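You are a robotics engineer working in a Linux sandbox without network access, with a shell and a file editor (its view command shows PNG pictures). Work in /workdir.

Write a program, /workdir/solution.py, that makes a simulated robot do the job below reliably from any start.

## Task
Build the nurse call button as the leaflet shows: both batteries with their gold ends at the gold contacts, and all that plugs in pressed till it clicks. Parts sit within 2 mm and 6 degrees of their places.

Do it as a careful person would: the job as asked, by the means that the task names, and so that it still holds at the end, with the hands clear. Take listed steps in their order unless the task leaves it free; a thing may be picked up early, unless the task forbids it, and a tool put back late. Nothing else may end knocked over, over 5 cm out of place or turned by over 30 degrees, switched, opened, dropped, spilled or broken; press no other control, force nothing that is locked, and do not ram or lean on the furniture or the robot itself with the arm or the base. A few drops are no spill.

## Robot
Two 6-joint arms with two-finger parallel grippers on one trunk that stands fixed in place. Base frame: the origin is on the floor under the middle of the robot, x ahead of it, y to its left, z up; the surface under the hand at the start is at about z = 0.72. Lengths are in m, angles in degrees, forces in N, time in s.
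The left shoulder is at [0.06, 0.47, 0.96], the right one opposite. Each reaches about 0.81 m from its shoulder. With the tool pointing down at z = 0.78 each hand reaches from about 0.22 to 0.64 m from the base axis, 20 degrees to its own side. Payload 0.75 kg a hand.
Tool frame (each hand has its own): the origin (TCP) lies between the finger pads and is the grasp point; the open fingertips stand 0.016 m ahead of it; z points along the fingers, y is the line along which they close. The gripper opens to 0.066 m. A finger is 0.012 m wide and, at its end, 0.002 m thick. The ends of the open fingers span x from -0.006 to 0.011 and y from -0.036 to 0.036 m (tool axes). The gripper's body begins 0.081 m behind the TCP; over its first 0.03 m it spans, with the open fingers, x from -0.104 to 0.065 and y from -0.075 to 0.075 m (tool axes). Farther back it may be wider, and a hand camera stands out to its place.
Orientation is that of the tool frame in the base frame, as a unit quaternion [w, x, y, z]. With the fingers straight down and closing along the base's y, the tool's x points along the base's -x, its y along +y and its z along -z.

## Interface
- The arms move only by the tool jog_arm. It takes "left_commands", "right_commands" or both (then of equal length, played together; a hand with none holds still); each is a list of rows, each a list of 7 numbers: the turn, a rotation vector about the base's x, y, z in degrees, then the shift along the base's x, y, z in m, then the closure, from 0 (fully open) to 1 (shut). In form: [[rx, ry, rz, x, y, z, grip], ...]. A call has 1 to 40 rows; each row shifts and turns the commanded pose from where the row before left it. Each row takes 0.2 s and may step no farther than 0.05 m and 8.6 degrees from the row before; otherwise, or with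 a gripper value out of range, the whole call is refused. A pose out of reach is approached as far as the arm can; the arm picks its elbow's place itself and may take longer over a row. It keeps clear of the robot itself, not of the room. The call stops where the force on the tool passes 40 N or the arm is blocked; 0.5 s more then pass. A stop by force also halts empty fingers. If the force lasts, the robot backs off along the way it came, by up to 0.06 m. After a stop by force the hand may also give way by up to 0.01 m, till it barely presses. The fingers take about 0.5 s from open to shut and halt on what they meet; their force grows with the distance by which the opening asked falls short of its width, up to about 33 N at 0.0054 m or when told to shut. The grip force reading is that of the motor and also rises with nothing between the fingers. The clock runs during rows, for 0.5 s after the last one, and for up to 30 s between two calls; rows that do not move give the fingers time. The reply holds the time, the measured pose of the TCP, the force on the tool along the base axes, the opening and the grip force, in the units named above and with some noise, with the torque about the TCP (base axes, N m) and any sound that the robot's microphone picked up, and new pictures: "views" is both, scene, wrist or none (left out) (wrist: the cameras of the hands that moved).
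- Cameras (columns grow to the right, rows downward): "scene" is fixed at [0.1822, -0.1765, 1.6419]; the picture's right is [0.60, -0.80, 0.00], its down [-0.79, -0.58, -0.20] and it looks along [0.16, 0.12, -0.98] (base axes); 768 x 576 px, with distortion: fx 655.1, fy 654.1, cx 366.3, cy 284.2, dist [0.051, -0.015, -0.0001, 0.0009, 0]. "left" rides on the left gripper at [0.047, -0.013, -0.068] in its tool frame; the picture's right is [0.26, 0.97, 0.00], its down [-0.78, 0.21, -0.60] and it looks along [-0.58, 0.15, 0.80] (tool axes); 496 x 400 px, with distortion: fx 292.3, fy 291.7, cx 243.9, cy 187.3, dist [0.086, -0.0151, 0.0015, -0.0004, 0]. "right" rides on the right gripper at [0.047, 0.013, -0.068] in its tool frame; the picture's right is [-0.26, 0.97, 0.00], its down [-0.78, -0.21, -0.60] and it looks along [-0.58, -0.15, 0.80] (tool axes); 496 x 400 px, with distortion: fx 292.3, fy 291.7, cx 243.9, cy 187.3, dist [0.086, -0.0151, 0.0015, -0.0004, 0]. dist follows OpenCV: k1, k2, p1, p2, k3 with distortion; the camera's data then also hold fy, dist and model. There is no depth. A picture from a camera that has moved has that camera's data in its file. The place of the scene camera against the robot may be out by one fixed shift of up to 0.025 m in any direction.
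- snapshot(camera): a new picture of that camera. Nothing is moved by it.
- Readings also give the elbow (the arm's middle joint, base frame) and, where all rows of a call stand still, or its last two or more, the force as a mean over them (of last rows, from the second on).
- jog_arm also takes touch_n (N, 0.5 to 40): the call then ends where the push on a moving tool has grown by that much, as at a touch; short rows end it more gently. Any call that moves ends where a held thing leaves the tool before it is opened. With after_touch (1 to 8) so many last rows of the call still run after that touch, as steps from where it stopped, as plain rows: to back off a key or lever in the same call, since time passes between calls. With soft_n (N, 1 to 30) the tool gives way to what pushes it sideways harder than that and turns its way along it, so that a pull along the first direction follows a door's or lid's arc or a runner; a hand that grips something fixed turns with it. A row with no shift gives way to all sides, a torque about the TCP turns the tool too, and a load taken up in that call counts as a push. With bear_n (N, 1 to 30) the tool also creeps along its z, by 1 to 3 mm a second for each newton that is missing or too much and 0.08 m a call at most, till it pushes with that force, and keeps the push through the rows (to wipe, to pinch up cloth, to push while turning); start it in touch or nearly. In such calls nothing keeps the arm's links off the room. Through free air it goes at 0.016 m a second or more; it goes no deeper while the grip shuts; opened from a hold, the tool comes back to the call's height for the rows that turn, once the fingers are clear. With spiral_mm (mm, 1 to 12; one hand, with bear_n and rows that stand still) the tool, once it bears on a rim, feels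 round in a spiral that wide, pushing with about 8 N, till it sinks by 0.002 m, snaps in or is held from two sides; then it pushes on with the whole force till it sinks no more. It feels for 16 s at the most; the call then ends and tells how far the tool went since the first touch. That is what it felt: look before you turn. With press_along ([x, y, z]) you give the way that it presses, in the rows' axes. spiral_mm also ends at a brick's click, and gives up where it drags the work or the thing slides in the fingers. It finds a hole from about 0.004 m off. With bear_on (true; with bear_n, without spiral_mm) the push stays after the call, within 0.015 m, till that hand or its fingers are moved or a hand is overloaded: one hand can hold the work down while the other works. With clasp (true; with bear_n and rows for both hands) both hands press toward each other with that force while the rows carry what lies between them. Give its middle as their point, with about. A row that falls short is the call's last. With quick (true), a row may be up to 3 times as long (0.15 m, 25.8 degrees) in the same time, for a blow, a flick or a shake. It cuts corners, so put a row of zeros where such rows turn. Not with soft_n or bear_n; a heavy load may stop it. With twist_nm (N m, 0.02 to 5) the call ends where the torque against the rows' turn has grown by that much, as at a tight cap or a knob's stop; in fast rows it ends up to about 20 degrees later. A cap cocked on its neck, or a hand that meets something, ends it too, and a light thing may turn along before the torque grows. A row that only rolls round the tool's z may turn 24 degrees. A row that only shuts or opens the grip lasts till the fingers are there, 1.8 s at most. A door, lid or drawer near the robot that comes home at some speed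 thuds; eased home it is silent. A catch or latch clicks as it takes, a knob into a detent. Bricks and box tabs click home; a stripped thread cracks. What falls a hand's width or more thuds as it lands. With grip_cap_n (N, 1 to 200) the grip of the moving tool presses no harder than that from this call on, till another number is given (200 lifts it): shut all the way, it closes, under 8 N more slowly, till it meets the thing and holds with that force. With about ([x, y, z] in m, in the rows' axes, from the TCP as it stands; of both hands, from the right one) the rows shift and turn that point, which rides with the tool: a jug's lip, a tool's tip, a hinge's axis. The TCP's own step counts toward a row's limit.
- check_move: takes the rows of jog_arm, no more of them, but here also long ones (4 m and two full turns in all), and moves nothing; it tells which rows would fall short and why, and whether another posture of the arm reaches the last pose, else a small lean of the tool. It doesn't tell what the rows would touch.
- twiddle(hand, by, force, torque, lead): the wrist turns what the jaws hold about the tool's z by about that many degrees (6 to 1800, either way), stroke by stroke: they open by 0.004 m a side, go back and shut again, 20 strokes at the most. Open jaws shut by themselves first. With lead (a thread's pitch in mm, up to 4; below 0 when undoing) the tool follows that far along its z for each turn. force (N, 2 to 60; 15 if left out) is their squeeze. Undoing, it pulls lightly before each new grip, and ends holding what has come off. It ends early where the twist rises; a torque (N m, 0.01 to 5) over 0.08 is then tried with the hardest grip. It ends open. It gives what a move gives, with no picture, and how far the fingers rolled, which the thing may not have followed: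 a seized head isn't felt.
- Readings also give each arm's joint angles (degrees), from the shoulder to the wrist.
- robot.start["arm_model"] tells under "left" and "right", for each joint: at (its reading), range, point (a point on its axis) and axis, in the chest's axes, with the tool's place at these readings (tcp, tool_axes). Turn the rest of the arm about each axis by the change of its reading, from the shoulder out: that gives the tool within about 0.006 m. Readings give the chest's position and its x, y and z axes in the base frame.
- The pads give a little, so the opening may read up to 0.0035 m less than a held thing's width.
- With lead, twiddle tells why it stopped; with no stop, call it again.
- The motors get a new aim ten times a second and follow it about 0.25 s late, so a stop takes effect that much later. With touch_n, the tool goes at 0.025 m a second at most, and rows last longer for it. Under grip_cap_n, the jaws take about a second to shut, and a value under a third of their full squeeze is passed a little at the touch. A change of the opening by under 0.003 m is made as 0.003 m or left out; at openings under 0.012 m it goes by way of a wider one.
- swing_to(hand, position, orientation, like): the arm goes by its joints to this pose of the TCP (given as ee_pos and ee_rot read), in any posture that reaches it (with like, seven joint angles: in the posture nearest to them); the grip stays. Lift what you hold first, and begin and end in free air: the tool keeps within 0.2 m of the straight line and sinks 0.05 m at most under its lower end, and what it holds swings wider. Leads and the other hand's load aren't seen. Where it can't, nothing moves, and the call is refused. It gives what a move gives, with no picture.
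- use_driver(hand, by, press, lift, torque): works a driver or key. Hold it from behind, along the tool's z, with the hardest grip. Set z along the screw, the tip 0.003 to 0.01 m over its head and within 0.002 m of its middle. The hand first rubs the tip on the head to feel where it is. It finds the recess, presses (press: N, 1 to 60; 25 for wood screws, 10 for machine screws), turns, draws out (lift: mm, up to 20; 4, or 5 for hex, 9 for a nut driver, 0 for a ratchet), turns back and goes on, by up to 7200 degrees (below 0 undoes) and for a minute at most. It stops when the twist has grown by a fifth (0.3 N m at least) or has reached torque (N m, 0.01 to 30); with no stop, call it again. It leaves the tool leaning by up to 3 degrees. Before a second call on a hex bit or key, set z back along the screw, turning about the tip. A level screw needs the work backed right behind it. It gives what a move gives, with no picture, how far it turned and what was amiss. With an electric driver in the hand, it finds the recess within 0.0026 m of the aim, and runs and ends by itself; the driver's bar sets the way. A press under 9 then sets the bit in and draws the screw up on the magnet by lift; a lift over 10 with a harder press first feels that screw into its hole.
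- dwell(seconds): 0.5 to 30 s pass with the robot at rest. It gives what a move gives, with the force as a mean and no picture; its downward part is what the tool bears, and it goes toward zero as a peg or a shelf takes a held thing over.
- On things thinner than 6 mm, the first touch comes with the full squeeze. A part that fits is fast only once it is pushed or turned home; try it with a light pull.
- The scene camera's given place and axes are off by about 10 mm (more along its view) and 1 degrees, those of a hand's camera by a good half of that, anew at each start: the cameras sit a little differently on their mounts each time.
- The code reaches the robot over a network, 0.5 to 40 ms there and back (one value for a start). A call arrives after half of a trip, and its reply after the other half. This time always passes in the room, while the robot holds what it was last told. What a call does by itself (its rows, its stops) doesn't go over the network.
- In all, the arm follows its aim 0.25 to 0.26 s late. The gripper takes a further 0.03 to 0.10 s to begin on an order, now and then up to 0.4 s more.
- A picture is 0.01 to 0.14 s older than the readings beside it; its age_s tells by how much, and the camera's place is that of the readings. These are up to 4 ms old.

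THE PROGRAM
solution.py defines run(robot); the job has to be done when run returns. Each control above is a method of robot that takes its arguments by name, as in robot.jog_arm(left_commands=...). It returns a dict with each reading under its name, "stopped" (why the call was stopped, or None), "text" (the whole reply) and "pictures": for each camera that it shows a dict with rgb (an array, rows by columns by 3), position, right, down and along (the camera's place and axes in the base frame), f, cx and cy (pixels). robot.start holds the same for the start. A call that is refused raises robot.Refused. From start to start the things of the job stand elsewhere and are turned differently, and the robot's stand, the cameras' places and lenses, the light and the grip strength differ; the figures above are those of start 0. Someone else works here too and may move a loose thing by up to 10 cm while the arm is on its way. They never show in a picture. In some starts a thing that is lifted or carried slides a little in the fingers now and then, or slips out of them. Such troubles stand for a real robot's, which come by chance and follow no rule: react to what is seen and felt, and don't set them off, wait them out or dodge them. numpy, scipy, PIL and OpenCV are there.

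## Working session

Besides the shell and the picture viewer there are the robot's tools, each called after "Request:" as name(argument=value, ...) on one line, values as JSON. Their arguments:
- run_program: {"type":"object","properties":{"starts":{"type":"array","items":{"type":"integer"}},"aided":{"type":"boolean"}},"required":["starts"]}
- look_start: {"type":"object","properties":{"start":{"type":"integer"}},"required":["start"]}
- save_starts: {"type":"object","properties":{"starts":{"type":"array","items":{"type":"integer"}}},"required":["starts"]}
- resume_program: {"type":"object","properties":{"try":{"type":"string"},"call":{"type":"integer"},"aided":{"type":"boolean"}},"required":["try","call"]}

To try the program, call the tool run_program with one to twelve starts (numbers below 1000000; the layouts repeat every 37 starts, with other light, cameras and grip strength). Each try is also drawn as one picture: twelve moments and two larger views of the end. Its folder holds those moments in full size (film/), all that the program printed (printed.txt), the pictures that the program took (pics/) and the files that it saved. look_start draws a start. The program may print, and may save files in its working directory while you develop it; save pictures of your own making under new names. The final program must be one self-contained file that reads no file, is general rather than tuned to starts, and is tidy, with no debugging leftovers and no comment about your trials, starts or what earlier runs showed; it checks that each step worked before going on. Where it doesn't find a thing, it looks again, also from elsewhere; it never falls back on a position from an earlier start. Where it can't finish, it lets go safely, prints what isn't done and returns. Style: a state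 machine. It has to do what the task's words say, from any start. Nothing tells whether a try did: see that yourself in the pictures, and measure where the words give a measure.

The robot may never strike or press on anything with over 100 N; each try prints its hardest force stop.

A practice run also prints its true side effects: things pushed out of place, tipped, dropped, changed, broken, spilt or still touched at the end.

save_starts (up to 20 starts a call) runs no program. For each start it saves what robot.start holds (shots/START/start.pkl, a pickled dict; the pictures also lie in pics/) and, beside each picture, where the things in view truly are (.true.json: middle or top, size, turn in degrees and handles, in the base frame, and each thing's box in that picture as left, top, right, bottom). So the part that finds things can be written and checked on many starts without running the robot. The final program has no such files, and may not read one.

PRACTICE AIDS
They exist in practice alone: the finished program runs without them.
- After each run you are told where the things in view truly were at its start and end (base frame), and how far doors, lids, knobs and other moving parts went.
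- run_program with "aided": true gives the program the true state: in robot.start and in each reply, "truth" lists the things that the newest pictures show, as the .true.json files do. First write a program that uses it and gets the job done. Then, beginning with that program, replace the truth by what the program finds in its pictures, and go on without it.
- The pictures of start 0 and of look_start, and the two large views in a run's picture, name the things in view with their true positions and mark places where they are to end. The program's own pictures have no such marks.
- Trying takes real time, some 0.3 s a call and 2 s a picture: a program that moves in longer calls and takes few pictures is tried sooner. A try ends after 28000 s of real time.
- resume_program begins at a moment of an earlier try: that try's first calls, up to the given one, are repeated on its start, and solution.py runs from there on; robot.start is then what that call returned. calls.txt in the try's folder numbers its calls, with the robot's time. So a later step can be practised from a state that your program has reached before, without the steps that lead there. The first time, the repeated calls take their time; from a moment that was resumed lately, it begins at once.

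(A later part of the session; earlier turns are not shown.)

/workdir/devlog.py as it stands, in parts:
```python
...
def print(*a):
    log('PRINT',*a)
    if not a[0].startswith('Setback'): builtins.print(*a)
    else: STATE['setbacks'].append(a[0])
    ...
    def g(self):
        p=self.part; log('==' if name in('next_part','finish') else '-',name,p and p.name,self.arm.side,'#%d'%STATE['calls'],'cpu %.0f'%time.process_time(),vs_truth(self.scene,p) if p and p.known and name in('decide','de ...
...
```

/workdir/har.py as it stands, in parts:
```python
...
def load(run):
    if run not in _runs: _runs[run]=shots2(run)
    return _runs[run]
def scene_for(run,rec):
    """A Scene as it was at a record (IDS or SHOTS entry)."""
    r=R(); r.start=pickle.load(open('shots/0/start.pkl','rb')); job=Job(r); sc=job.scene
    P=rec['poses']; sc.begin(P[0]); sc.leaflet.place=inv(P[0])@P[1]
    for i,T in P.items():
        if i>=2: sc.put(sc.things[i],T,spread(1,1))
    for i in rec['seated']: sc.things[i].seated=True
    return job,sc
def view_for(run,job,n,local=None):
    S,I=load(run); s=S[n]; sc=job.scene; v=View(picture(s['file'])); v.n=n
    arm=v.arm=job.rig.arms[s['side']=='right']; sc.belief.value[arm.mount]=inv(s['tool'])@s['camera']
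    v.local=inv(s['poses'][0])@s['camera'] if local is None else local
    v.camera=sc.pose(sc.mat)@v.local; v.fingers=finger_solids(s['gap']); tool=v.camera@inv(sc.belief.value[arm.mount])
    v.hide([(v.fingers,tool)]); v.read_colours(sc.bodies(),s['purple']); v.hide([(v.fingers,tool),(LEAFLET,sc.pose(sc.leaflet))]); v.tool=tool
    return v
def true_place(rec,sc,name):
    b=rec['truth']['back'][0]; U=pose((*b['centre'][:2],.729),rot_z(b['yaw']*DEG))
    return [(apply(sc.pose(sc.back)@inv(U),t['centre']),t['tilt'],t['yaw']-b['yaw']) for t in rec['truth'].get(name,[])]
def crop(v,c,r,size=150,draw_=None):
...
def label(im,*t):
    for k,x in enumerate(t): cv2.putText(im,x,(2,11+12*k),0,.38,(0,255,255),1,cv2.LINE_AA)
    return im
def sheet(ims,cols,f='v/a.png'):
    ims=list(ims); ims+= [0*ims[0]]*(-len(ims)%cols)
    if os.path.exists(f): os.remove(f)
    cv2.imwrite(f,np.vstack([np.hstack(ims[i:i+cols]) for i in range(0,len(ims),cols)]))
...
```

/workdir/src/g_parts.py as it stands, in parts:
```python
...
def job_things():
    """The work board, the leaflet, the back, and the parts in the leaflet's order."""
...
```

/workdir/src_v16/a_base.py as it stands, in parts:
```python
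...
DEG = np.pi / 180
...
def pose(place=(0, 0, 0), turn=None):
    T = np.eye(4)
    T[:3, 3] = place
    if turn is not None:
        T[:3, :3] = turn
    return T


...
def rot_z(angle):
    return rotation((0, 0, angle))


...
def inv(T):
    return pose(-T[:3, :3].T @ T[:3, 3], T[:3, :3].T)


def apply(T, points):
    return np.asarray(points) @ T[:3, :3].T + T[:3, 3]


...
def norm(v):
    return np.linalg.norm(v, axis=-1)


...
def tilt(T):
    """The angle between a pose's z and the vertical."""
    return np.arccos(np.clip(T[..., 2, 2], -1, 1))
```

```bash
cd /workdir && python t22.py 33 25 | cut -c1-150; cat > t23.py <<'EOF'
from har import *
# crops of a part at its true place, over the views of a run that show it
name=sys.argv[1]; ims=[]
for run in sys.argv[2:]:
    S,I=load(run); got=[]
    for n,s in enumerate(S[:70]):
        if 0 not in s['poses'] or 'back' not in s['truth'] or name not in s['truth'] or not any(f[1] for f in s['fits']): continue
        job,sc=scene_for(run,s); c=true_place(s,sc,name)[0][0]
        if c[2]>0.733+.01: break
        d=apply(inv(s['camera']),c)
        if d[2]>0 and abs(d[0]/d[2])<.75 and abs(d[1]/d[2])<.6: got.append((norm(d),n,c))
    for d,n,c in sorted(got,key=lambda g:g[0])[:6:2]+sorted(got,key=lambda g:g[0])[-1:]:
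        job,sc=scene_for(run,S[n]); v=view_for(run,job,n); ims.append(label(crop(v,c,.035,190),f'{run[9:]} v{n} {d*1000:.0f}'))
sheet(ims,8)
EOF
python t23.py radio 016_start1 016_start7 016_start25 016_start29 016_start32 016_start33
```

```text
33 radio U [-174. -193.   -3.] base [0.27 0.04 0.73] 102 options
   0 r w20 l0 [0 0 0] barred room -4.9 -4.9 work board [-2.0, -15.0, 16.0] [68. 57. 59.  0. 64. 30.]
   0 l w20 l0 [0 0 0] barred room -4.9 -4.9 work board [-2.0, -15.0, 16.0] [ -64.   44.   87.   -0.   49. -102.]
   3 l w12 l5 [0 1 1] barred room -4.2 -4.2 work board [-2.0, 12.0, 13.0] [-62.  44.  87.  -7.  48.  -6.]
   4 r w12 l5 [0 1 1] barred room -4.2 -4.2 work board [-2.0, 12.0, 13.0] [ 67.  60.  54.   3.  71. 118.]
   0 l w20 l9 [0 0 0]  room -4.3 -4.3 work board [-0.0, -15.0, 16.0] [-60.  43.  89. -12.  47. -90.]
25 radio U [ -84.85 -195.16   -3.  ] base [ 0.29 -0.06  0.73] 196 options
   0 r w20 l0 [0 0 0]  room -4.8 -4.8 work board [-2.0, 15.0, 16.0] [60. 43. 88. -0. 49. 59.]
   0 r w20 l9 [0 0 0]  room -4.1 -4.1 work board [-2.0, 15.0, 16.0] [57. 46. 83.  9. 57. 50.]
   12 r w12 l45 [0 0 0]  room -1.7 -1.7 work board [-2.0, -11.0, 16.0] [  48.   39.  118.  113.   32. -149.]
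   8 r w12 l17 [0 1 4]  room -1.8 -1.8 work board [8.0, 11.0, 16.0] [ 60.  36. 107.  -1.  20. 151.]
   9 r w12 l17 [0 0 2]  room -1.9 -1.9 work board [-2.0, -11.0, 16.0] [ 61.  36. 106.  -1.  21. -28.]
```

View /workdir/v/a.png

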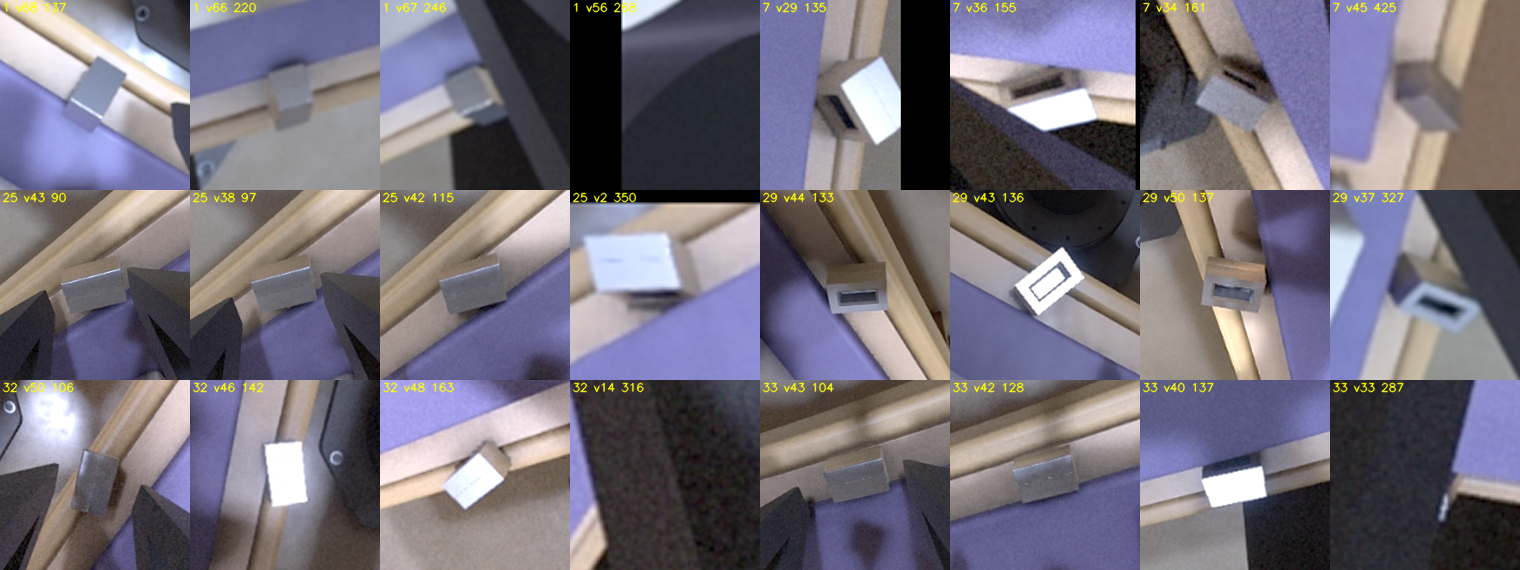

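```bash
cd /workdir && cat > t24.py <<'EOF'
from har import *
# merits of the ids near the true place, and of false ones that were accepted
name=sys.argv[1]
for run in sys.argv[2:]:
    S,I=load(run); o=[]; f=[]
    for k,r in enumerate(I):
        job=None
        if job_things()[r['part']].name!=name if k==0 and False else NM[r['part']]!=name if 'NM' in globals() else False: continue
        if 'NM' not in globals():
            NM=[t.name for t in job_things()]
            if NM[r['part']]!=name: continue
        if name not in r['truth'] or 'back' not in r['truth']: continue
        b=r['truth']['back'][0]; U=pose((*b['centre'][:2],.729),rot_z(b['yaw']*DEG)); t=r['truth'][name][0]; c=apply(r['poses'][2]@inv(U),t['centre'])
        if c[2]>r['poses'][0][2,3]+.003: continue
        if norm((c-r['spot'])[:2])<.015:
            o.append('%d(%s):%s'%(k,','.join(str(v[0]) for v in r['views']),'-' if r['merit'] is None else '%.2f/t%d'%(r['merit'],tilt(r['pose'])/DEG)))
        elif r['merit'] and r['merit']>.5: f.append('%d:%.2f'%(k,r['merit']))
    print(run,'TRUE',*o[:14],'\n    FALSE',*f[:20])
EOF
python t24.py radio 016_start1 016_start7 016_start25 016_start29 016_start32 016_start33;  python t24.py lamp 016_start7 016_start15 016_start20 016_start26 016_start11; cat src/d_view.py | sed -n 1,125p
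```

```text
016_start1 TRUE 114(66):0.70/t66 122(67):0.77/t2 128(68):0.75/t6 129(68,69,70):0.31/t17 
    FALSE 12:0.87 36:0.64 38:0.57 90:0.79 91:0.80 95:0.88 99:0.67 100:0.61 106:0.86 153:0.87 161:1.03 163:0.74 164:0.72 165:0.73 170:0.86 186:0.69 187:0.53 204:0.92 210:0.62 218:0.80
016_start7 TRUE 7(2):1.14/t4 11(3):1.31/t1 86(37):0.80/t14 94(38):0.57/t2 132(44):0.18/t88 136(44):0.81/t4 227(109):0.43/t0 285(165):- 341(183):0.19/t9 421(199):0.81/t1 424(200):1.19/t1 425(200,201,202):0.90/t91 
    FALSE 39:0.80 84:0.64 110:0.61 118:0.63 137:0.79 138:1.07 146:1.11 291:0.50 306:0.89 310:0.68 311:0.58 323:0.75 334:1.21 338:0.60 348:0.60 350:1.00 355:0.99 369:0.51 388:0.70 415:0.58
016_start25 TRUE 19(3):1.35/t0 74(34):1.53/t3 75(34,35,36):1.40/t89 81(39):0.68/t4 82(39,40,41):1.14/t90 86(44):1.40/t1 87(44,45,46):1.38/t88 91(49):1.31/t0 92(49,50,51):1.40/t88 
    FALSE 8:0.85 32:0.58
016_start29 TRUE 81(37):0.66/t10 103(42):0.85/t167 108(43):0.57/t89 109(43,44,45):1.26/t179 117(46):0.90/t135 118(46,47,48):1.12/t178 123(49):1.32/t178 124(49,50,51):0.89/t173 130(52):0.77/t14 131(52,53,54):1.15/t179 137(55):-0.01/t15 186(68):1.21/t170 189(69):0.98/t179 190(69,70,71):0.70/t16 
    FALSE 11:0.85 38:0.56 39:0.73 82:1.30 101:0.86 141:0.95 144:1.02 145:0.68 154:0.60 164:1.06 168:0.51 172:0.62 175:0.69 181:0.82 182:0.97
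016_start32 TRUE 13(3):1.13/t0 80(46):0.95/t32 81(46,47,48):1.15/t0 
    FALSE 36:0.89
016_start33 TRUE 14(3):1.11/t1 74(39):1.33/t1 75(39,40,41):1.35/t89 79(44):1.35/t6 80(44,45,46):1.36/t90 
    FALSE 41:0.60
016_start7 TRUE 6(2):0.95/t114 75(34):1.11/t90 76(34,35,36):0.64/t91 153(46):1.36/t89 154(46,47,48):1.01/t89 
    FALSE 116:0.52 134:0.64 145:0.62
016_start15 TRUE 10(2):0.19/t93 17(3):0.78/t0 103(30):0.42/t87 461(80):1.47/t0 466(81):1.86/t2 467(81,82,83):1.33/t2 
    FALSE 16:0.82 18:0.57 185:0.52 197:0.73 237:0.59 250:0.50 263:0.57 290:0.58 307:0.60 348:0.60 402:0.53 420:0.58 427:0.81 436:0.70 439:0.71 440:0.62
016_start20 TRUE 12(3):0.39/t33 85(15):0.83/t35 125(39):0.41/t97 180(46):0.75/t3 188(49):1.14/t1 189(50):1.11/t1 190(50,51,52):1.16/t1 194(55):0.52/t39 195(55,56,57):0.92/t2 
    FALSE 4:0.53 124:0.79 170:0.81 174:0.80
016_start26 TRUE 7(2):1.49/t1 76(27):1.61/t1 77(27,28,29):1.16/t7 
    FALSE
016_start11 TRUE 73(27):0.60/t105 99(31):1.09/t83 108(32):0.54/t91 109(32,33,34):0.95/t90 116(35):0.55/t43 117(35,36,37):1.08/t89 
    FALSE 7:0.72


# ---------------------------------------------------------------- pictures and fitting shapes to them

class View:
    """One picture with its lens, the camera's pose as best known, and what the fingers hide."""

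    def __init__(self, picture):
        self.rgb = np.asarray(picture["rgb"])[..., :3].astype(np.float32)
        self.height, self.width = self.rgb.shape[:2]
        self.focal = np.array([picture["f"], picture.get("fy", picture["f"])])
        self.centre = np.array([picture["cx"], picture["cy"]])
        self.lens = np.array(picture.get("dist", np.zeros(5)), float)
        axes = np.array([picture["right"], picture["down"], picture["along"]]).T
        self.read = pose(picture["position"], Rotation.from_matrix(axes).as_matrix())
        self.camera = self.read
        self.hidden = np.zeros((self.height, self.width), np.uint8)

    def project(self, points, camera=None):
        p = apply(inv(self.camera if camera is None else camera), points)
        x, y = np.moveaxis(np.clip(p[..., :2] / np.maximum(p[..., 2:], 1e-4), -1.6, 1.6), -1, 0)
        k1, k2, p1, p2 = self.lens[:4]
        r = x * x + y * y
        radial = 1 + k1 * r + k2 * r * r
        bent = (x * radial + 2 * p1 * x * y + p2 * (r + 2 * x * x), y * radial + p1 * (r + 2 * y * y) + 2 * p2 * x * y)
        return np.stack(bent, -1) * self.focal + self.centre

    def rays(self, pixels):
        K = np.array([[self.focal[0], 0, self.centre[0]], [0, self.focal[1], self.centre[1]], [0, 0, 1]])
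        flat = cv2.undistortPoints(np.asarray(pixels, float).reshape(-1, 1, 2), K, self.lens)[:, 0]
        return unit(np.c_[flat, np.ones(len(flat))]) @ self.camera[:3, :3].T

    def shows(self, pixels, margin=2):
        u, v = np.moveaxis(np.rint(pixels).astype(int), -1, 0)
        inside = (u >= margin) & (u < self.width - margin) & (v >= margin) & (v < self.height - margin)
        return inside & (self.hidden[np.clip(v, 0, self.height - 1), np.clip(u, 0, self.width - 1)] == 0)

    def sample(self, pixels, image=None):
        image = self.rgb if image is None else image
        return cv2.remap(image, pixels.astype(np.float32), None, cv2.INTER_LINEAR, borderMode=cv2.BORDER_REPLICATE)

    def sees(self, points, bodies, margin=8):
        """Which of the points lie in the picture with nothing before them."""
        ways = points - self.camera[:3, 3]
        clear = cast(bodies, self.camera[:3, 3], unit(ways))[0] > norm(ways) - 3 * MM
        return clear & (ways @ self.camera[:3, 2] > 0) & self.shows(self.project(points), margin)

    def render(self, bodies):
        """Every second pixel of every second row: where it is, and the point and the paint that it should show."""
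        pixels = np.stack(np.meshgrid(np.arange(0.5, self.width, 2), np.arange(0.5, self.height, 2)), -1)
        rays, shape = self.rays(pixels), pixels.shape[:2]
        depth, paint, _ = cast(bodies, self.camera[:3, 3], rays)
        return pixels, (self.camera[:3, 3] + rays * np.minimum(depth, 9)[:, None]).reshape(*shape, 3), paint.reshape(shape)

    def hide(self, bodies):
        met = (self.render(bodies)[2] >= 0).astype(np.uint8)
        self.hidden = cv2.dilate(cv2.resize(met, (self.width, self.height)), np.ones((7, 7)))

    def read_colours(self, bodies, purple):
        """Rates how unlike each paint each pixel is, from 0 to 1. The light is taken from the work board, whose tint
        is returned (`purple` where too little of it shows); work board and table are matched patch by patch."""
        pixels, points, paint = self.render(bodies)
        tint = tints(self.rgb)
        small, near = self.sample(pixels, tint), self.shows(pixels) & (norm(points - self.camera[:3, 3]) < 0.5)
        grounds = [cv2.erode((near & (paint == k)).astype(np.uint8), np.ones((3, 3))) > 0 for k in range(2)]
        if grounds[0].sum() > 2000:
            purple = np.median(small[grounds[0]], 0)
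        grain, tint, small = (1.5 / np.exp(tint[..., 0])) ** 2, tint - purple, small - purple
        window = (int(0.035 * self.focal[0] / max(self.camera[2, 3] - TABLE_HEIGHT, 0.1)),) * 2
        self.unlike = np.zeros((len(TINTS), self.height, self.width), np.float32)
        for k, (dark, bright, *chroma) in enumerate(TINTS):
            usual, width = np.array(chroma[::2]), np.array(chroma[1::2])
            if k < 2:
                weight = (grounds[k] & (norm((small[..., 1:] - usual) / width) < (3, 6)[k])).astype(np.float32)
                shift = cv2.blur((small[..., 1:] - usual) * weight[..., None], window) / (cv2.blur(weight, window) + 0.005)[..., None]
                usual = usual + cv2.resize(shift, (self.width, self.height))
            off = ((tint[..., 1:] - usual) ** 2 / (width ** 2 + grain[..., None])).sum(2)
            off += ((tint[..., 0] - np.clip(tint[..., 0], dark, bright)) / 0.2) ** 2
            self.unlike[k] = np.minimum(off / 10, 1)
        return purple

    def evidence(self, pixels, behind):
        """How much these pixels speak for each paint, from -1 to 1, against the paints expected `behind`."""
        u, v = np.moveaxis(np.rint(pixels).astype(int), -1, 0)
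        u, v = np.clip(u, 0, self.width - 1), np.clip(v, 0, self.height - 1)
        unlike = self.unlike[:, v, u]
        return (np.minimum(unlike[:2].min(0), self.unlike[behind, v, u]) - unlike) * self.shows(pixels, 0)


class Edges:
    """Where the targets' outlines should show: points, picture normals and the colour step along each normal."""

    def __init__(self, view, targets, others, spacing):
        eye = view.camera[:3, 3]
        found = [np.zeros((0, 9))]
        for solids, T in targets:
            for number, solid in enumerate(solids):
                if solid.style != MUTE:
                    frame = T @ solid.frame
                    far = max(norm(frame[:3, 3] - eye), 0.07)
                    p, t = outline(solid, apply(inv(T), eye), spacing * far / view.focal[0])
                    found.append(np.c_[apply(frame, p * solid.half), unit(t * solid.half) @ frame[:3, :3].T,
                                       np.tile((solid.paint, solid.style, number), (len(p), 1))])
        found = np.vstack(found)
        found = found[view.shows(view.project(found[:, :3]), 4) & ((found[:, :3] - eye) @ view.camera[:3, 2] > 0.02)]
        X, tangent, (own, style, number) = found[:, :3], found[:, 3:6], found[:, 6:].astype(int).T
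        ray, far = unit(X - eye), norm(X - eye)
        across = unit(np.cross(ray, tangent)) / view.focal[0] * np.where(style == DRAWN, 2, 1.2)[:, None]
        depth, paint, _ = cast(targets + others, eye, unit(np.vstack([ray - across, ray + across])))
        depth, paint = depth.reshape(2, -1), paint.reshape(2, -1)
        keep = (depth.max(0) > far - np.where(style == HOLLOW, 9, 1.5) * MM) & (depth.min(0) < far + 4 * MM)
        keep &= (paint >= 0).all(0) & (norm(np.cross(ray, tangent)) > 0.25)
        keep &= np.where(style == DRAWN, paint[0] == paint[1],
                         (paint == own).any(0) & ((paint[0] != paint[1]) | (style == SHINY)))
        step = LOG_COLOUR[np.where(style == DRAWN, own, paint[1])] - LOG_COLOUR[paint[0]]
        outward = np.where(style == DRAWN, 0, np.sign(depth[1].clip(0, 9) - depth[0].clip(0, 9)))
        self.points, self.step, self.style, self.solid = X[keep], step[keep], style[keep], number[keep]
        self.outward = (outward * (paint[0] != paint[1]))[keep]
        self.pixels = view.project(self.points)
        normal = unit(view.project(self.points + 1e-4 * tangent[keep]) - self.pixels)[:, ::-1] * (1, -1)
        beside = view.project(self.points + 0.1 * across[keep]) - self.pixels
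        self.normals = normal * np.sign((normal * beside).sum(1))[:, None]

    def search(self, view, reach):
        """Looks along each normal for the expected step or line; returns its offset in pixels and its strength."""
```

```bash
cd /workdir && ls && wc -l src/*.py devlog.py && cat src/k_job.py
```

```text
__pycache__
an1.py
an2.py
an3.py
build.sh
cal1.pkl
cal1.py
cal2.py
cal3.pkl
cal3.py
cal4.pkl
cal4.py
cal5.py
col.pkl
crop.py
dev.py
devlog.py
dims.py
e1.py
ed.py
exp1.py
exp2.py
exp3.py
har.py
kin.py
lib0.py
lib1.py
mont.py
parts.pkl
pics
plot.py
probe1.py
probe2.py
probe3.py
probe4.py
rect.py
replay.py
runs
shots
sm.py
solution.py
src
src_v14
src_v16
start0
t.py
t10.pkl
t10.py
t10b.pkl
t10b.py
t11.py
t12.py
t13.py
t14.py
t15.py
t16.py
t17.py
t18.sh
t19.py
t2.py
t20.py
t21.py
t22.py
t23.py
t24.py
t3.py
t4.py
t5.py
t6.py
t7.py
t8.py
t9.py
tl.py
truth.py
v
    75 src/a_base.py
   174 src/b_shapes.py
    88 src/c_models.py
   204 src/d_view.py
    62 src/e_belief.py
   256 src/f_arm.py
    91 src/g_parts.py
   143 src/h_scene.py
   228 src/i_find.py
   291 src/j_plan.py
   409 src/k_job.py
    79 devlog.py
  2100 total


# ---------------------------------------------------------------- the job

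MOST_SETBACKS = 16
GRIP_FORCES, FINGERTIP_FORCES = (4, 8, 12, 16, 19, 22, 25, 27), (5, 10, 15, 19, 23, 26, 29, 32)
PRESS_OPENING = 8 * MM
# Where a part is aimed at one attempt after the other, in the tool's axes; a hand's camera judges x least well.
AIMS = np.array([(0, 0, 0), (-0.7, 0, 0), (1.2, 0, 0), (-1.6, 0, 0), (0, 1, 0), (0, -1, 0)]) * MM


def on_rim(heights):
    """Whether three steps of force have not brought a part any deeper."""
    return len(heights) == 4 and heights[0] - heights[-1] < 0.9 * MM and heights[-1] > -2.2 * MM


def too_high(heights):
    """Whether after three steps of force the fingertips are still too high for a part that is in its place."""
    return len(heights) > 3 and heights[-1] > 5.5 * MM


class Job:
    """The state machine. Each state is a method that returns the next one; any Trouble leads to `recover`."""

    def __init__(self, robot):
        self.rig = Rig(robot)
        self.scene, self.random = Scene(self.rig), np.random.default_rng(0)
        self.arm, self.part, self.grip, self.target, self.direct = self.rig.arms[0], None, None, None, True
        self.setbacks = self.relays = self.misses = self.touches = 0
        self.surveyed = self.perched = False
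        self.cover = self.scene.parts[-1].host
        self.to_inspect = self.scene.parts[:self.scene.parts.index(self.cover)]

    def run(self):
        state = self.get_ready
        while state:
            try:
                state = state()
            except Trouble as trouble:
                print(f"Setback: {trouble}.")
                self.setbacks += 1
                if isinstance(trouble, Slip) and self.arm.held:
                    self.lose()
                state = self.recover if self.setbacks <= MOST_SETBACKS else self.finish

    # ---- states

    def get_ready(self):
        for arm in self.rig.arms:
            self.scene.view(arm, self.rig.robot.start["pictures"][arm.side])
        return self.find_board

    def find_board(self):
        """Looks from above; failing that, again with the arms drawn back, and then with the hands' cameras."""
        camera = ("scene", "scene", "left", "right")[self.setbacks % 4]
        for arm in self.rig.arms if self.setbacks else ():
            arm.anchor(parking(arm))
        mat = find_work_board(View(self.rig.call("snapshot", camera=camera)["pictures"][camera]))
        if mat is None:
            raise Trouble(f"the {camera} camera does not show the work board")
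        self.scene.begin(mat)
        return self.survey

    def survey(self):
        """Each hand looks over its half of the work board, which also shows how its joint readings err."""
        scene, votes = self.scene, 0
        for arm, side in zip(self.rig.arms, (-1, 1)):
            tied = 0
            for x, y, distance in ((0.2, -0.05, 0.29), (0.1, -0.11, 0.24), (0.02, 0, 0.19)):
                view = self.observe(apply(scene.pose(scene.mat), (side * x, y, 0)), distance, arms=[arm], tries=30)
                if any(view.tied):
                    tied, votes = tied + 1, votes + leaflet_votes(scene, view)
                    place_leaflet(scene, votes)
                    review(scene, view)
            if not tied:
                raise Trouble(f"the {arm.side} hand does not find the work board")
        self.surveyed = True
        return self.next_part

    def next_part(self):
        """Takes up the leaflet's next part; before the cover, each part that it will hide is checked once more."""
        part = next((part for part in self.scene.parts if not part.seated), None)
        inspect = part is self.cover and len(self.to_inspect) > 0
        if inspect:
            part = self.to_inspect.pop(0)
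            part.seated = False
        if part is not self.part or inspect:
            self.part, self.setbacks, self.relays, self.touches = part, 0, 0, 0
        return self.finish if part is None else self.inspect if inspect else self.examine if part.known else self.search

    def search(self):
        """Looks over the field for the part, first round the place where it last was."""
        scene, part = self.scene, self.part
        grid = apply(scene.pose(scene.mat), FIELD_GRID[5::10, 5::10])
        unseen = np.ones(grid.shape[:2])
        if part in scene.belief.value:
            unseen += 8 * np.exp(-(norm(grid - scene.centre(part)) / 0.1) ** 2)
        for glance in range(8):
            best = cv2.GaussianBlur(unseen, (0, 0), 3, borderType=cv2.BORDER_CONSTANT).argmax()
            view = self.observe(grid.reshape(-1, 3)[best], 0.21, self.askew(0.25))
            review(scene, view, sought=part if glance + self.setbacks > 2 else None)
            if part.known:
                return self.examine
            unseen[view.sees(grid.reshape(-1, 3), scene.bodies(), 25).reshape(unseen.shape)] *= 0.05
        part.ruled_out.clear()
        self.setbacks += 2
        raise Trouble(f"the {part.name} is nowhere to be seen")

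    def examine(self):
        """Looks at the part from nearby, and from two more sides where its attitude is not plain."""
        scene, part = self.scene, self.part
        spot, distance = scene.centre(part), 0.125 + part.radius
        views = [self.observe(spot, distance, self.askew(0.12 * min(self.setbacks, 3)))]
        part.known = locate(scene, part, views, spot, LIKELY)
        T = scene.pose(part)
        if part.known and (part.shiny or not part.sure or tilt(T) > 20 * DEG):
            lying = 20 * DEG < tilt(T) < 160 * DEG
            axis = np.cross(UP, T[:3, 1]) + 0.1 * T[:3, 2] if part.shiny else T[:3, 2 if lying else 0]
            views += [self.observe(scene.centre(part), distance, UP + side * unit(axis * (1, 1, 0))) for side in (-0.85, 0.85)]
            part.known = locate(scene, part, views, scene.centre(part), (LIKELY + FOUND) / 2)
        if not part.known:
            part.ruled_out.append(spot)
            review(scene, views[0])
            raise Trouble(f"the {part.name} is not where it was")
        scene.track(views[-1], part)
        review(scene, views[0], part)
        return self.decide

    def decide(self):
        """Is the part home, in its place but askew or not yet pushed home, or still to be fetched?"""
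        part = self.part
        aside, height, lean, turn = self.offset()
        part.clicked &= aside < 6 * MM
        if part.clicked:
            part.seated = abs(turn) < 3.2 * DEG or not part.topples or self.touches >= 3
        elif not part.clicks:
            part.seated = aside < 1.6 * MM and height < 2 * MM and max(lean, abs(turn)) < 4 * DEG
        elif aside < 3 * MM and height < part.entry and max(lean, abs(turn)) < 15 * DEG and not self.perched:
            if self.touches < 4:
                return self.press
            part.seated = height < 2 * MM
        return self.next_part if part.seated else self.plan

    def plan(self):
        """Chooses hand and grip: straight to the part's place, or by way of a rest where it can be taken anew."""
        scene, part = self.scene, self.part
        luck = functools.partial(self.random.exponential, 0.4 * min(self.setbacks, 5))
        doubt, detour = 0 if part.flat or part.clicked else 2.5, 2 + 4 * self.relays
        carry = Carry(scene, part, scene.seat(part) @ part.alike, lambda tools: aslant(part, tools) + doubt, luck)
        self.direct, self.touches = True, self.touches + 1 if part.clicked else 0
        if carry.cost > detour + 3 and not part.clicked:
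            targets, fees = rests(scene, part)
            relay = Carry(scene, part, targets, lambda tools: fees + detour, luck, carry.cost)
            if relay.arm:
                carry, self.direct = relay, False
        if not carry.arm:
            raise Trouble(f"no hand can take the {part.name} as it lies")
        self.arm, self.grip, self.misses, self.perched = carry.arm, carry.grip, 0, False
        scene.belief.value[part] = scene.pose(part) @ carry.spin
        return self.pick

    def pick(self):
        scene, part, arm, grip = self.scene, self.part, self.arm, self.grip

        def above(height):
            return raised(scene.pose(part) @ grip.tool, height)

        top = apply(scene.pose(part), part.points)[:, 2].max() - apply(above(0), FINGERTIP)[2]
        arm.opening = WIDEST
        travel(scene, arm, above(top + 0.035))
        self.watch()
        openings = [gaping(grip, slack * MM) for slack in (7, 5, 3.5)]
        arm.opening = next((o for o in openings if clearance(scene.obstacles(part), above(0), o) > MM), openings[-1])
        arm.move(above(top + 0.007))
        self.watch()
        arm.settle(above(top + 0.003), 0.9 * MM)
        arm.move(above(0), 0.004)
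        if norm(arm.settle(above(0), 0.6 * MM, 5)) > 3 * MM:
            raise Trouble(f"the fingers do not get round the {part.name}")
        arm.grip(max(grip.width - 7 * MM, 0))
        scene.take(arm, part, grip)
        if not self.holding():
            self.release()
            raise Trouble(f"the fingers did not close on the {part.name} as they should")
        if part.clicked:
            return self.straighten
        arm.rise(0.03)
        return self.deliver

    def straighten(self):
        """Turns a part that has clicked in askew, without lifting it."""
        scene, part = self.scene, self.part
        try:
            self.arm.move(nudge(scene.pose(part), np.r_[0, 0, 0, -UP * self.offset()[3]]) @ inv(scene.belief.value[part]))
        finally:
            self.release()
        return self.check

    def deliver(self):
        """Chooses where the part goes, as it now sits in the hand."""
        scene, part, arm = self.scene, self.part, self.arm
        self.watch()
        hold, opening, bodies = inv(scene.belief.value[part]), gaping(self.grip, 1.5 * MM), scene.obstacles(part)
        if self.direct and self.misses < len(AIMS):
            tools = scene.seat(part) @ part.alike @ hold
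            index, _ = best_pose(arm, tools, opening, bodies, aslant(part, tools))
            if index is not None:
                self.target = part.alike[index]
                return self.approach
        targets, fees = rests(scene, part)
        index, _ = best_pose(arm, targets @ hold, opening, bodies, fees, 400)
        if index is None:
            raise Trouble(f"there is no place to set the {part.name} down")
        self.target = inv(scene.pose(scene.mat)) @ targets[index]
        return self.set_down

    def set_down(self):
        scene, arm = self.scene, self.arm

        def above(height):
            return raised(scene.pose(scene.mat) @ self.target, height) @ inv(scene.belief.value[self.part])

        travel(scene, arm, above(0.015))
        self.watch()
        arm.settle(above(0.004), MM, 3)
        arm.press(above(0), (2,), lambda heights: False)
        self.release()
        self.relays += 1
        self.setbacks += 1
        return self.examine

    def approach(self):
        travel(self.scene, self.arm, self.over_place(self.part.entry + 0.028))
        self.watch()
        return self.insert

    def insert(self):
        """Lines the part up with its place and pushes it in; where it meets the rim, aims anew."""
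        part, arm = self.part, self.arm
        arm.move(self.over_place(part.entry + 0.005), 0.006)
        self.watch()
        if norm(arm.settle(self.over_place(part.entry + 1.2 * MM), 0.35 * MM)[:2]) > 2.5 * MM:
            self.misses += 1
            raise Trouble(f"the {part.name} cannot be lined up with its place")
        forces = (3, 6) if not part.clicks else GRIP_FORCES[:5] if part.topples else GRIP_FORCES
        missed = self.push(self.over_place(min(part.entry - 2.5 * MM, 3.5 * MM) * part.clicks), forces, on_rim)
        if not part.clicked and not missed:
            self.watch()
            missed = self.offset()[1] > min(part.entry * 0.7 if part.clicks else 3 * MM, 4.5 * MM)
        if part.clicked or not missed:
            self.release()
            return self.check
        self.misses += 1
        if self.misses == len(AIMS):
            raise Trouble(f"the {part.name} does not go in")
        return self.insert

    def press(self):
        """Pushes the part home with the fingertips."""
        scene, part = self.scene, self.part
        x = (0, 0.55, -0.45)[self.touches % 3] * part.radius * (not part.topples)
        top = part.points[norm(part.points[:, :2]) > 0.49 * PRESS_OPENING, 2].max()
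        touches = np.array([grip.tool for grip in grips(0, (x / MM, 0, top / MM), range(0, 360, 15), lean=54)])
        tools, bodies = scene.seat(part) @ touches, scene.obstacles(part)
        (index, _), arm = min(((best_pose(arm, tools, PRESS_OPENING, bodies, aslant(part, tools), 200), arm)
                               for arm in self.rig.arms), key=lambda option: option[0][1])
        self.touches += 1
        if index is None:
            raise Trouble(f"no hand can press the {part.name}")
        height = max(self.offset()[1], 0)
        self.arm, arm.opening = arm, PRESS_OPENING
        travel(scene, arm, raised(tools[index], height + 0.018))
        scene.look(arm)
        arm.settle(raised(scene.seat(part) @ touches[index], height + 0.007), 0.6 * MM)
        self.perched = self.push(scene.seat(part) @ touches[index], FINGERTIP_FORCES, too_high) and not part.clicked
        arm.rise(0.03)
        if self.perched:
            scene.put(part, raised(scene.seat(part), part.entry), spread(1.5, 4), part.host)
            raise Trouble(f"the {part.name} stands too high to be pushed home")
        return self.check

    def check(self):
        """Looks whether the part that the hand has just left sits in its place."""
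        self.arm.grip(WIDEST, 0.03)
        return self.decide if self.seen_in_place(self.scene.look(self.arm)) else self.inspect

    def inspect(self):
        """The same from above, and if need be from other sides."""
        part = self.part
        if part.clicked:
            self.scene.put(part, self.scene.seat(part), spread(0.5, 1), part.host)
        for slant in (0, 0.25, 0.35):
            if self.seen_in_place(self.observe(self.scene.centre(part), 0.11 + part.radius, self.askew(slant))):
                return self.decide
        return self.examine

    def recover(self):
        """Gets the hand clear of the work and takes the job up again."""
        if not self.surveyed:
            return self.find_board
        arm = self.arm
        if arm.held and arm.held.clicked:
            self.scene.let_go(arm.held)
        if not arm.held and arm.opening < arm.gap - 2 * MM:
            arm.grip(min(arm.gap + 6 * MM, WIDEST))
        low = self.scene.pose(self.scene.mat)[2, 3] + 0.06 - apply(arm.tool(), FINGERTIP)[2]
        if low > 0:
            arm.rise(min(low, 0.015) if arm.held else low)
        return self.deliver if arm.held else self.next_part

    def finish(self):
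        for step in (self.put_away, *[functools.partial(park, self.scene, arm) for arm in self.rig.arms]):
            for _ in range(3 * self.surveyed):
                try:
                    step()
                    break
                except Trouble as trouble:
                    print(f"Setback: {trouble}.")
        left = [part.name for part in self.scene.parts if not part.seated]
        silent = [part.name for part in self.scene.parts if part.seated and part.clicks and not part.clicked]
        print(f"Not done: {', '.join(left)} not fitted." if left else "The call button is built.")
        if silent:
            print(f"Not sure: no click was heard from {', '.join(silent)}.")

    # ---- steps that the states share

    def observe(self, spot, distance, direction=UP, arms=None, tries=4):
        self.arm, tool = vantage(self.scene, arms or self.rig.arms, spot, distance, direction)
        self.arm.opening = WIDEST
        travel(self.scene, self.arm, tool)
        return self.scene.survey(self.arm, tries)

    def askew(self, amount):
        return UP + self.random.normal(0, amount, 3) * (1, 1, 0)

    def watch(self):
        """Looks where the part is now, before the fingers or between them."""
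        scene, part = self.scene, self.part
        if part.holder and not self.holding(4 * MM):
            raise Slip(f"the {part.name} is no longer in the hand")
        view = scene.look(self.arm)
        for amount in (0.7, 4):
            if part.holder:
                scene.slide(part, amount)
            else:
                scene.belief.loosen(part, spread((amount, amount, amount / 3), (0, 0, amount)))
            if scene.track(view, part, 10).good:
                return
        if not part.holder:
            raise Trouble(f"the {part.name} is not where it was")

    def seen_in_place(self, view):
        scene, part = self.scene, self.part
        home = part.clicked or not part.clicks
        height = 0 if home else np.clip(self.offset()[1], 0, part.entry)
        noise = spread((0.6, 0.6, 1 if part.clicked else 2), (1.5, 1.5, 4) if home else 3)
        scene.put(part, raised(scene.seat(part), height), noise, part.host)
        part.flat = part.sure = False
        return scene.track(view, part, 10).good

    def holding(self, tolerance=2.2 * MM):
        return abs(self.arm.gap + 1.1 * MM - self.grip.width) < tolerance

    def offset(self):
        """How far the part is beside and above its place, and how far it leans and is turned from it."""
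        part, T = self.part, self.scene.pose(self.part)
        seats = self.scene.seat(part) @ part.alike
        seat = seats[np.argmax((seats[:, :3, :3] * T[:3, :3]).sum((1, 2)))]
        shift = apply(T - seat, part.centre)
        turn = seat[:3, :3].T @ gap(T, seat)[3:]
        if len(part.alike) > 4:
            turn -= unit(rotvec(part.alike[1])) * (unit(rotvec(part.alike[1])) @ turn)
        turn = seat[:3, :3] @ turn
        return norm(shift[:2]), shift[2], norm(turn[:2]), turn[2]

    def over_place(self, height):
        """The tool's pose that holds the part so high over its place."""
        scene, part = self.scene, self.part
        return raised(scene.seat(part) @ self.target, height) @ inv(scene.belief.value[part]) @ pose(AIMS[self.misses])

    def push(self, T, forces, stuck):
        """Pushes until there is a click or the heights show the part to be `stuck`, which is returned."""
        clicks = self.rig.clicks
        try:
            return stuck(self.arm.press(T, forces, lambda heights: self.rig.clicks > clicks or stuck(heights)))
        finally:
            self.part.clicked |= self.rig.clicks > clicks
            self.scene.jostle()

    def release(self):
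        self.scene.let_go(self.part)
        self.arm.grip(gaping(self.grip, 2.5 * MM))
        self.arm.rise(0.032)

    def lose(self):
        """Takes a part that has left the fingers to lie below them."""
        scene, part = self.scene, self.part
        centre, turn = scene.centre(part), scene.pose(part)[:3, :3]
        centre[2] = min(centre[2], Ground(scene, part).rest(part, centre, turn)[0])
        scene.put(part, pose(centre - turn @ part.centre, turn), spread(5, 5))

    def put_away(self):
        if self.arm.held:
            self.direct = False
            self.deliver()()


def run(robot):
    Job(robot).run()
```

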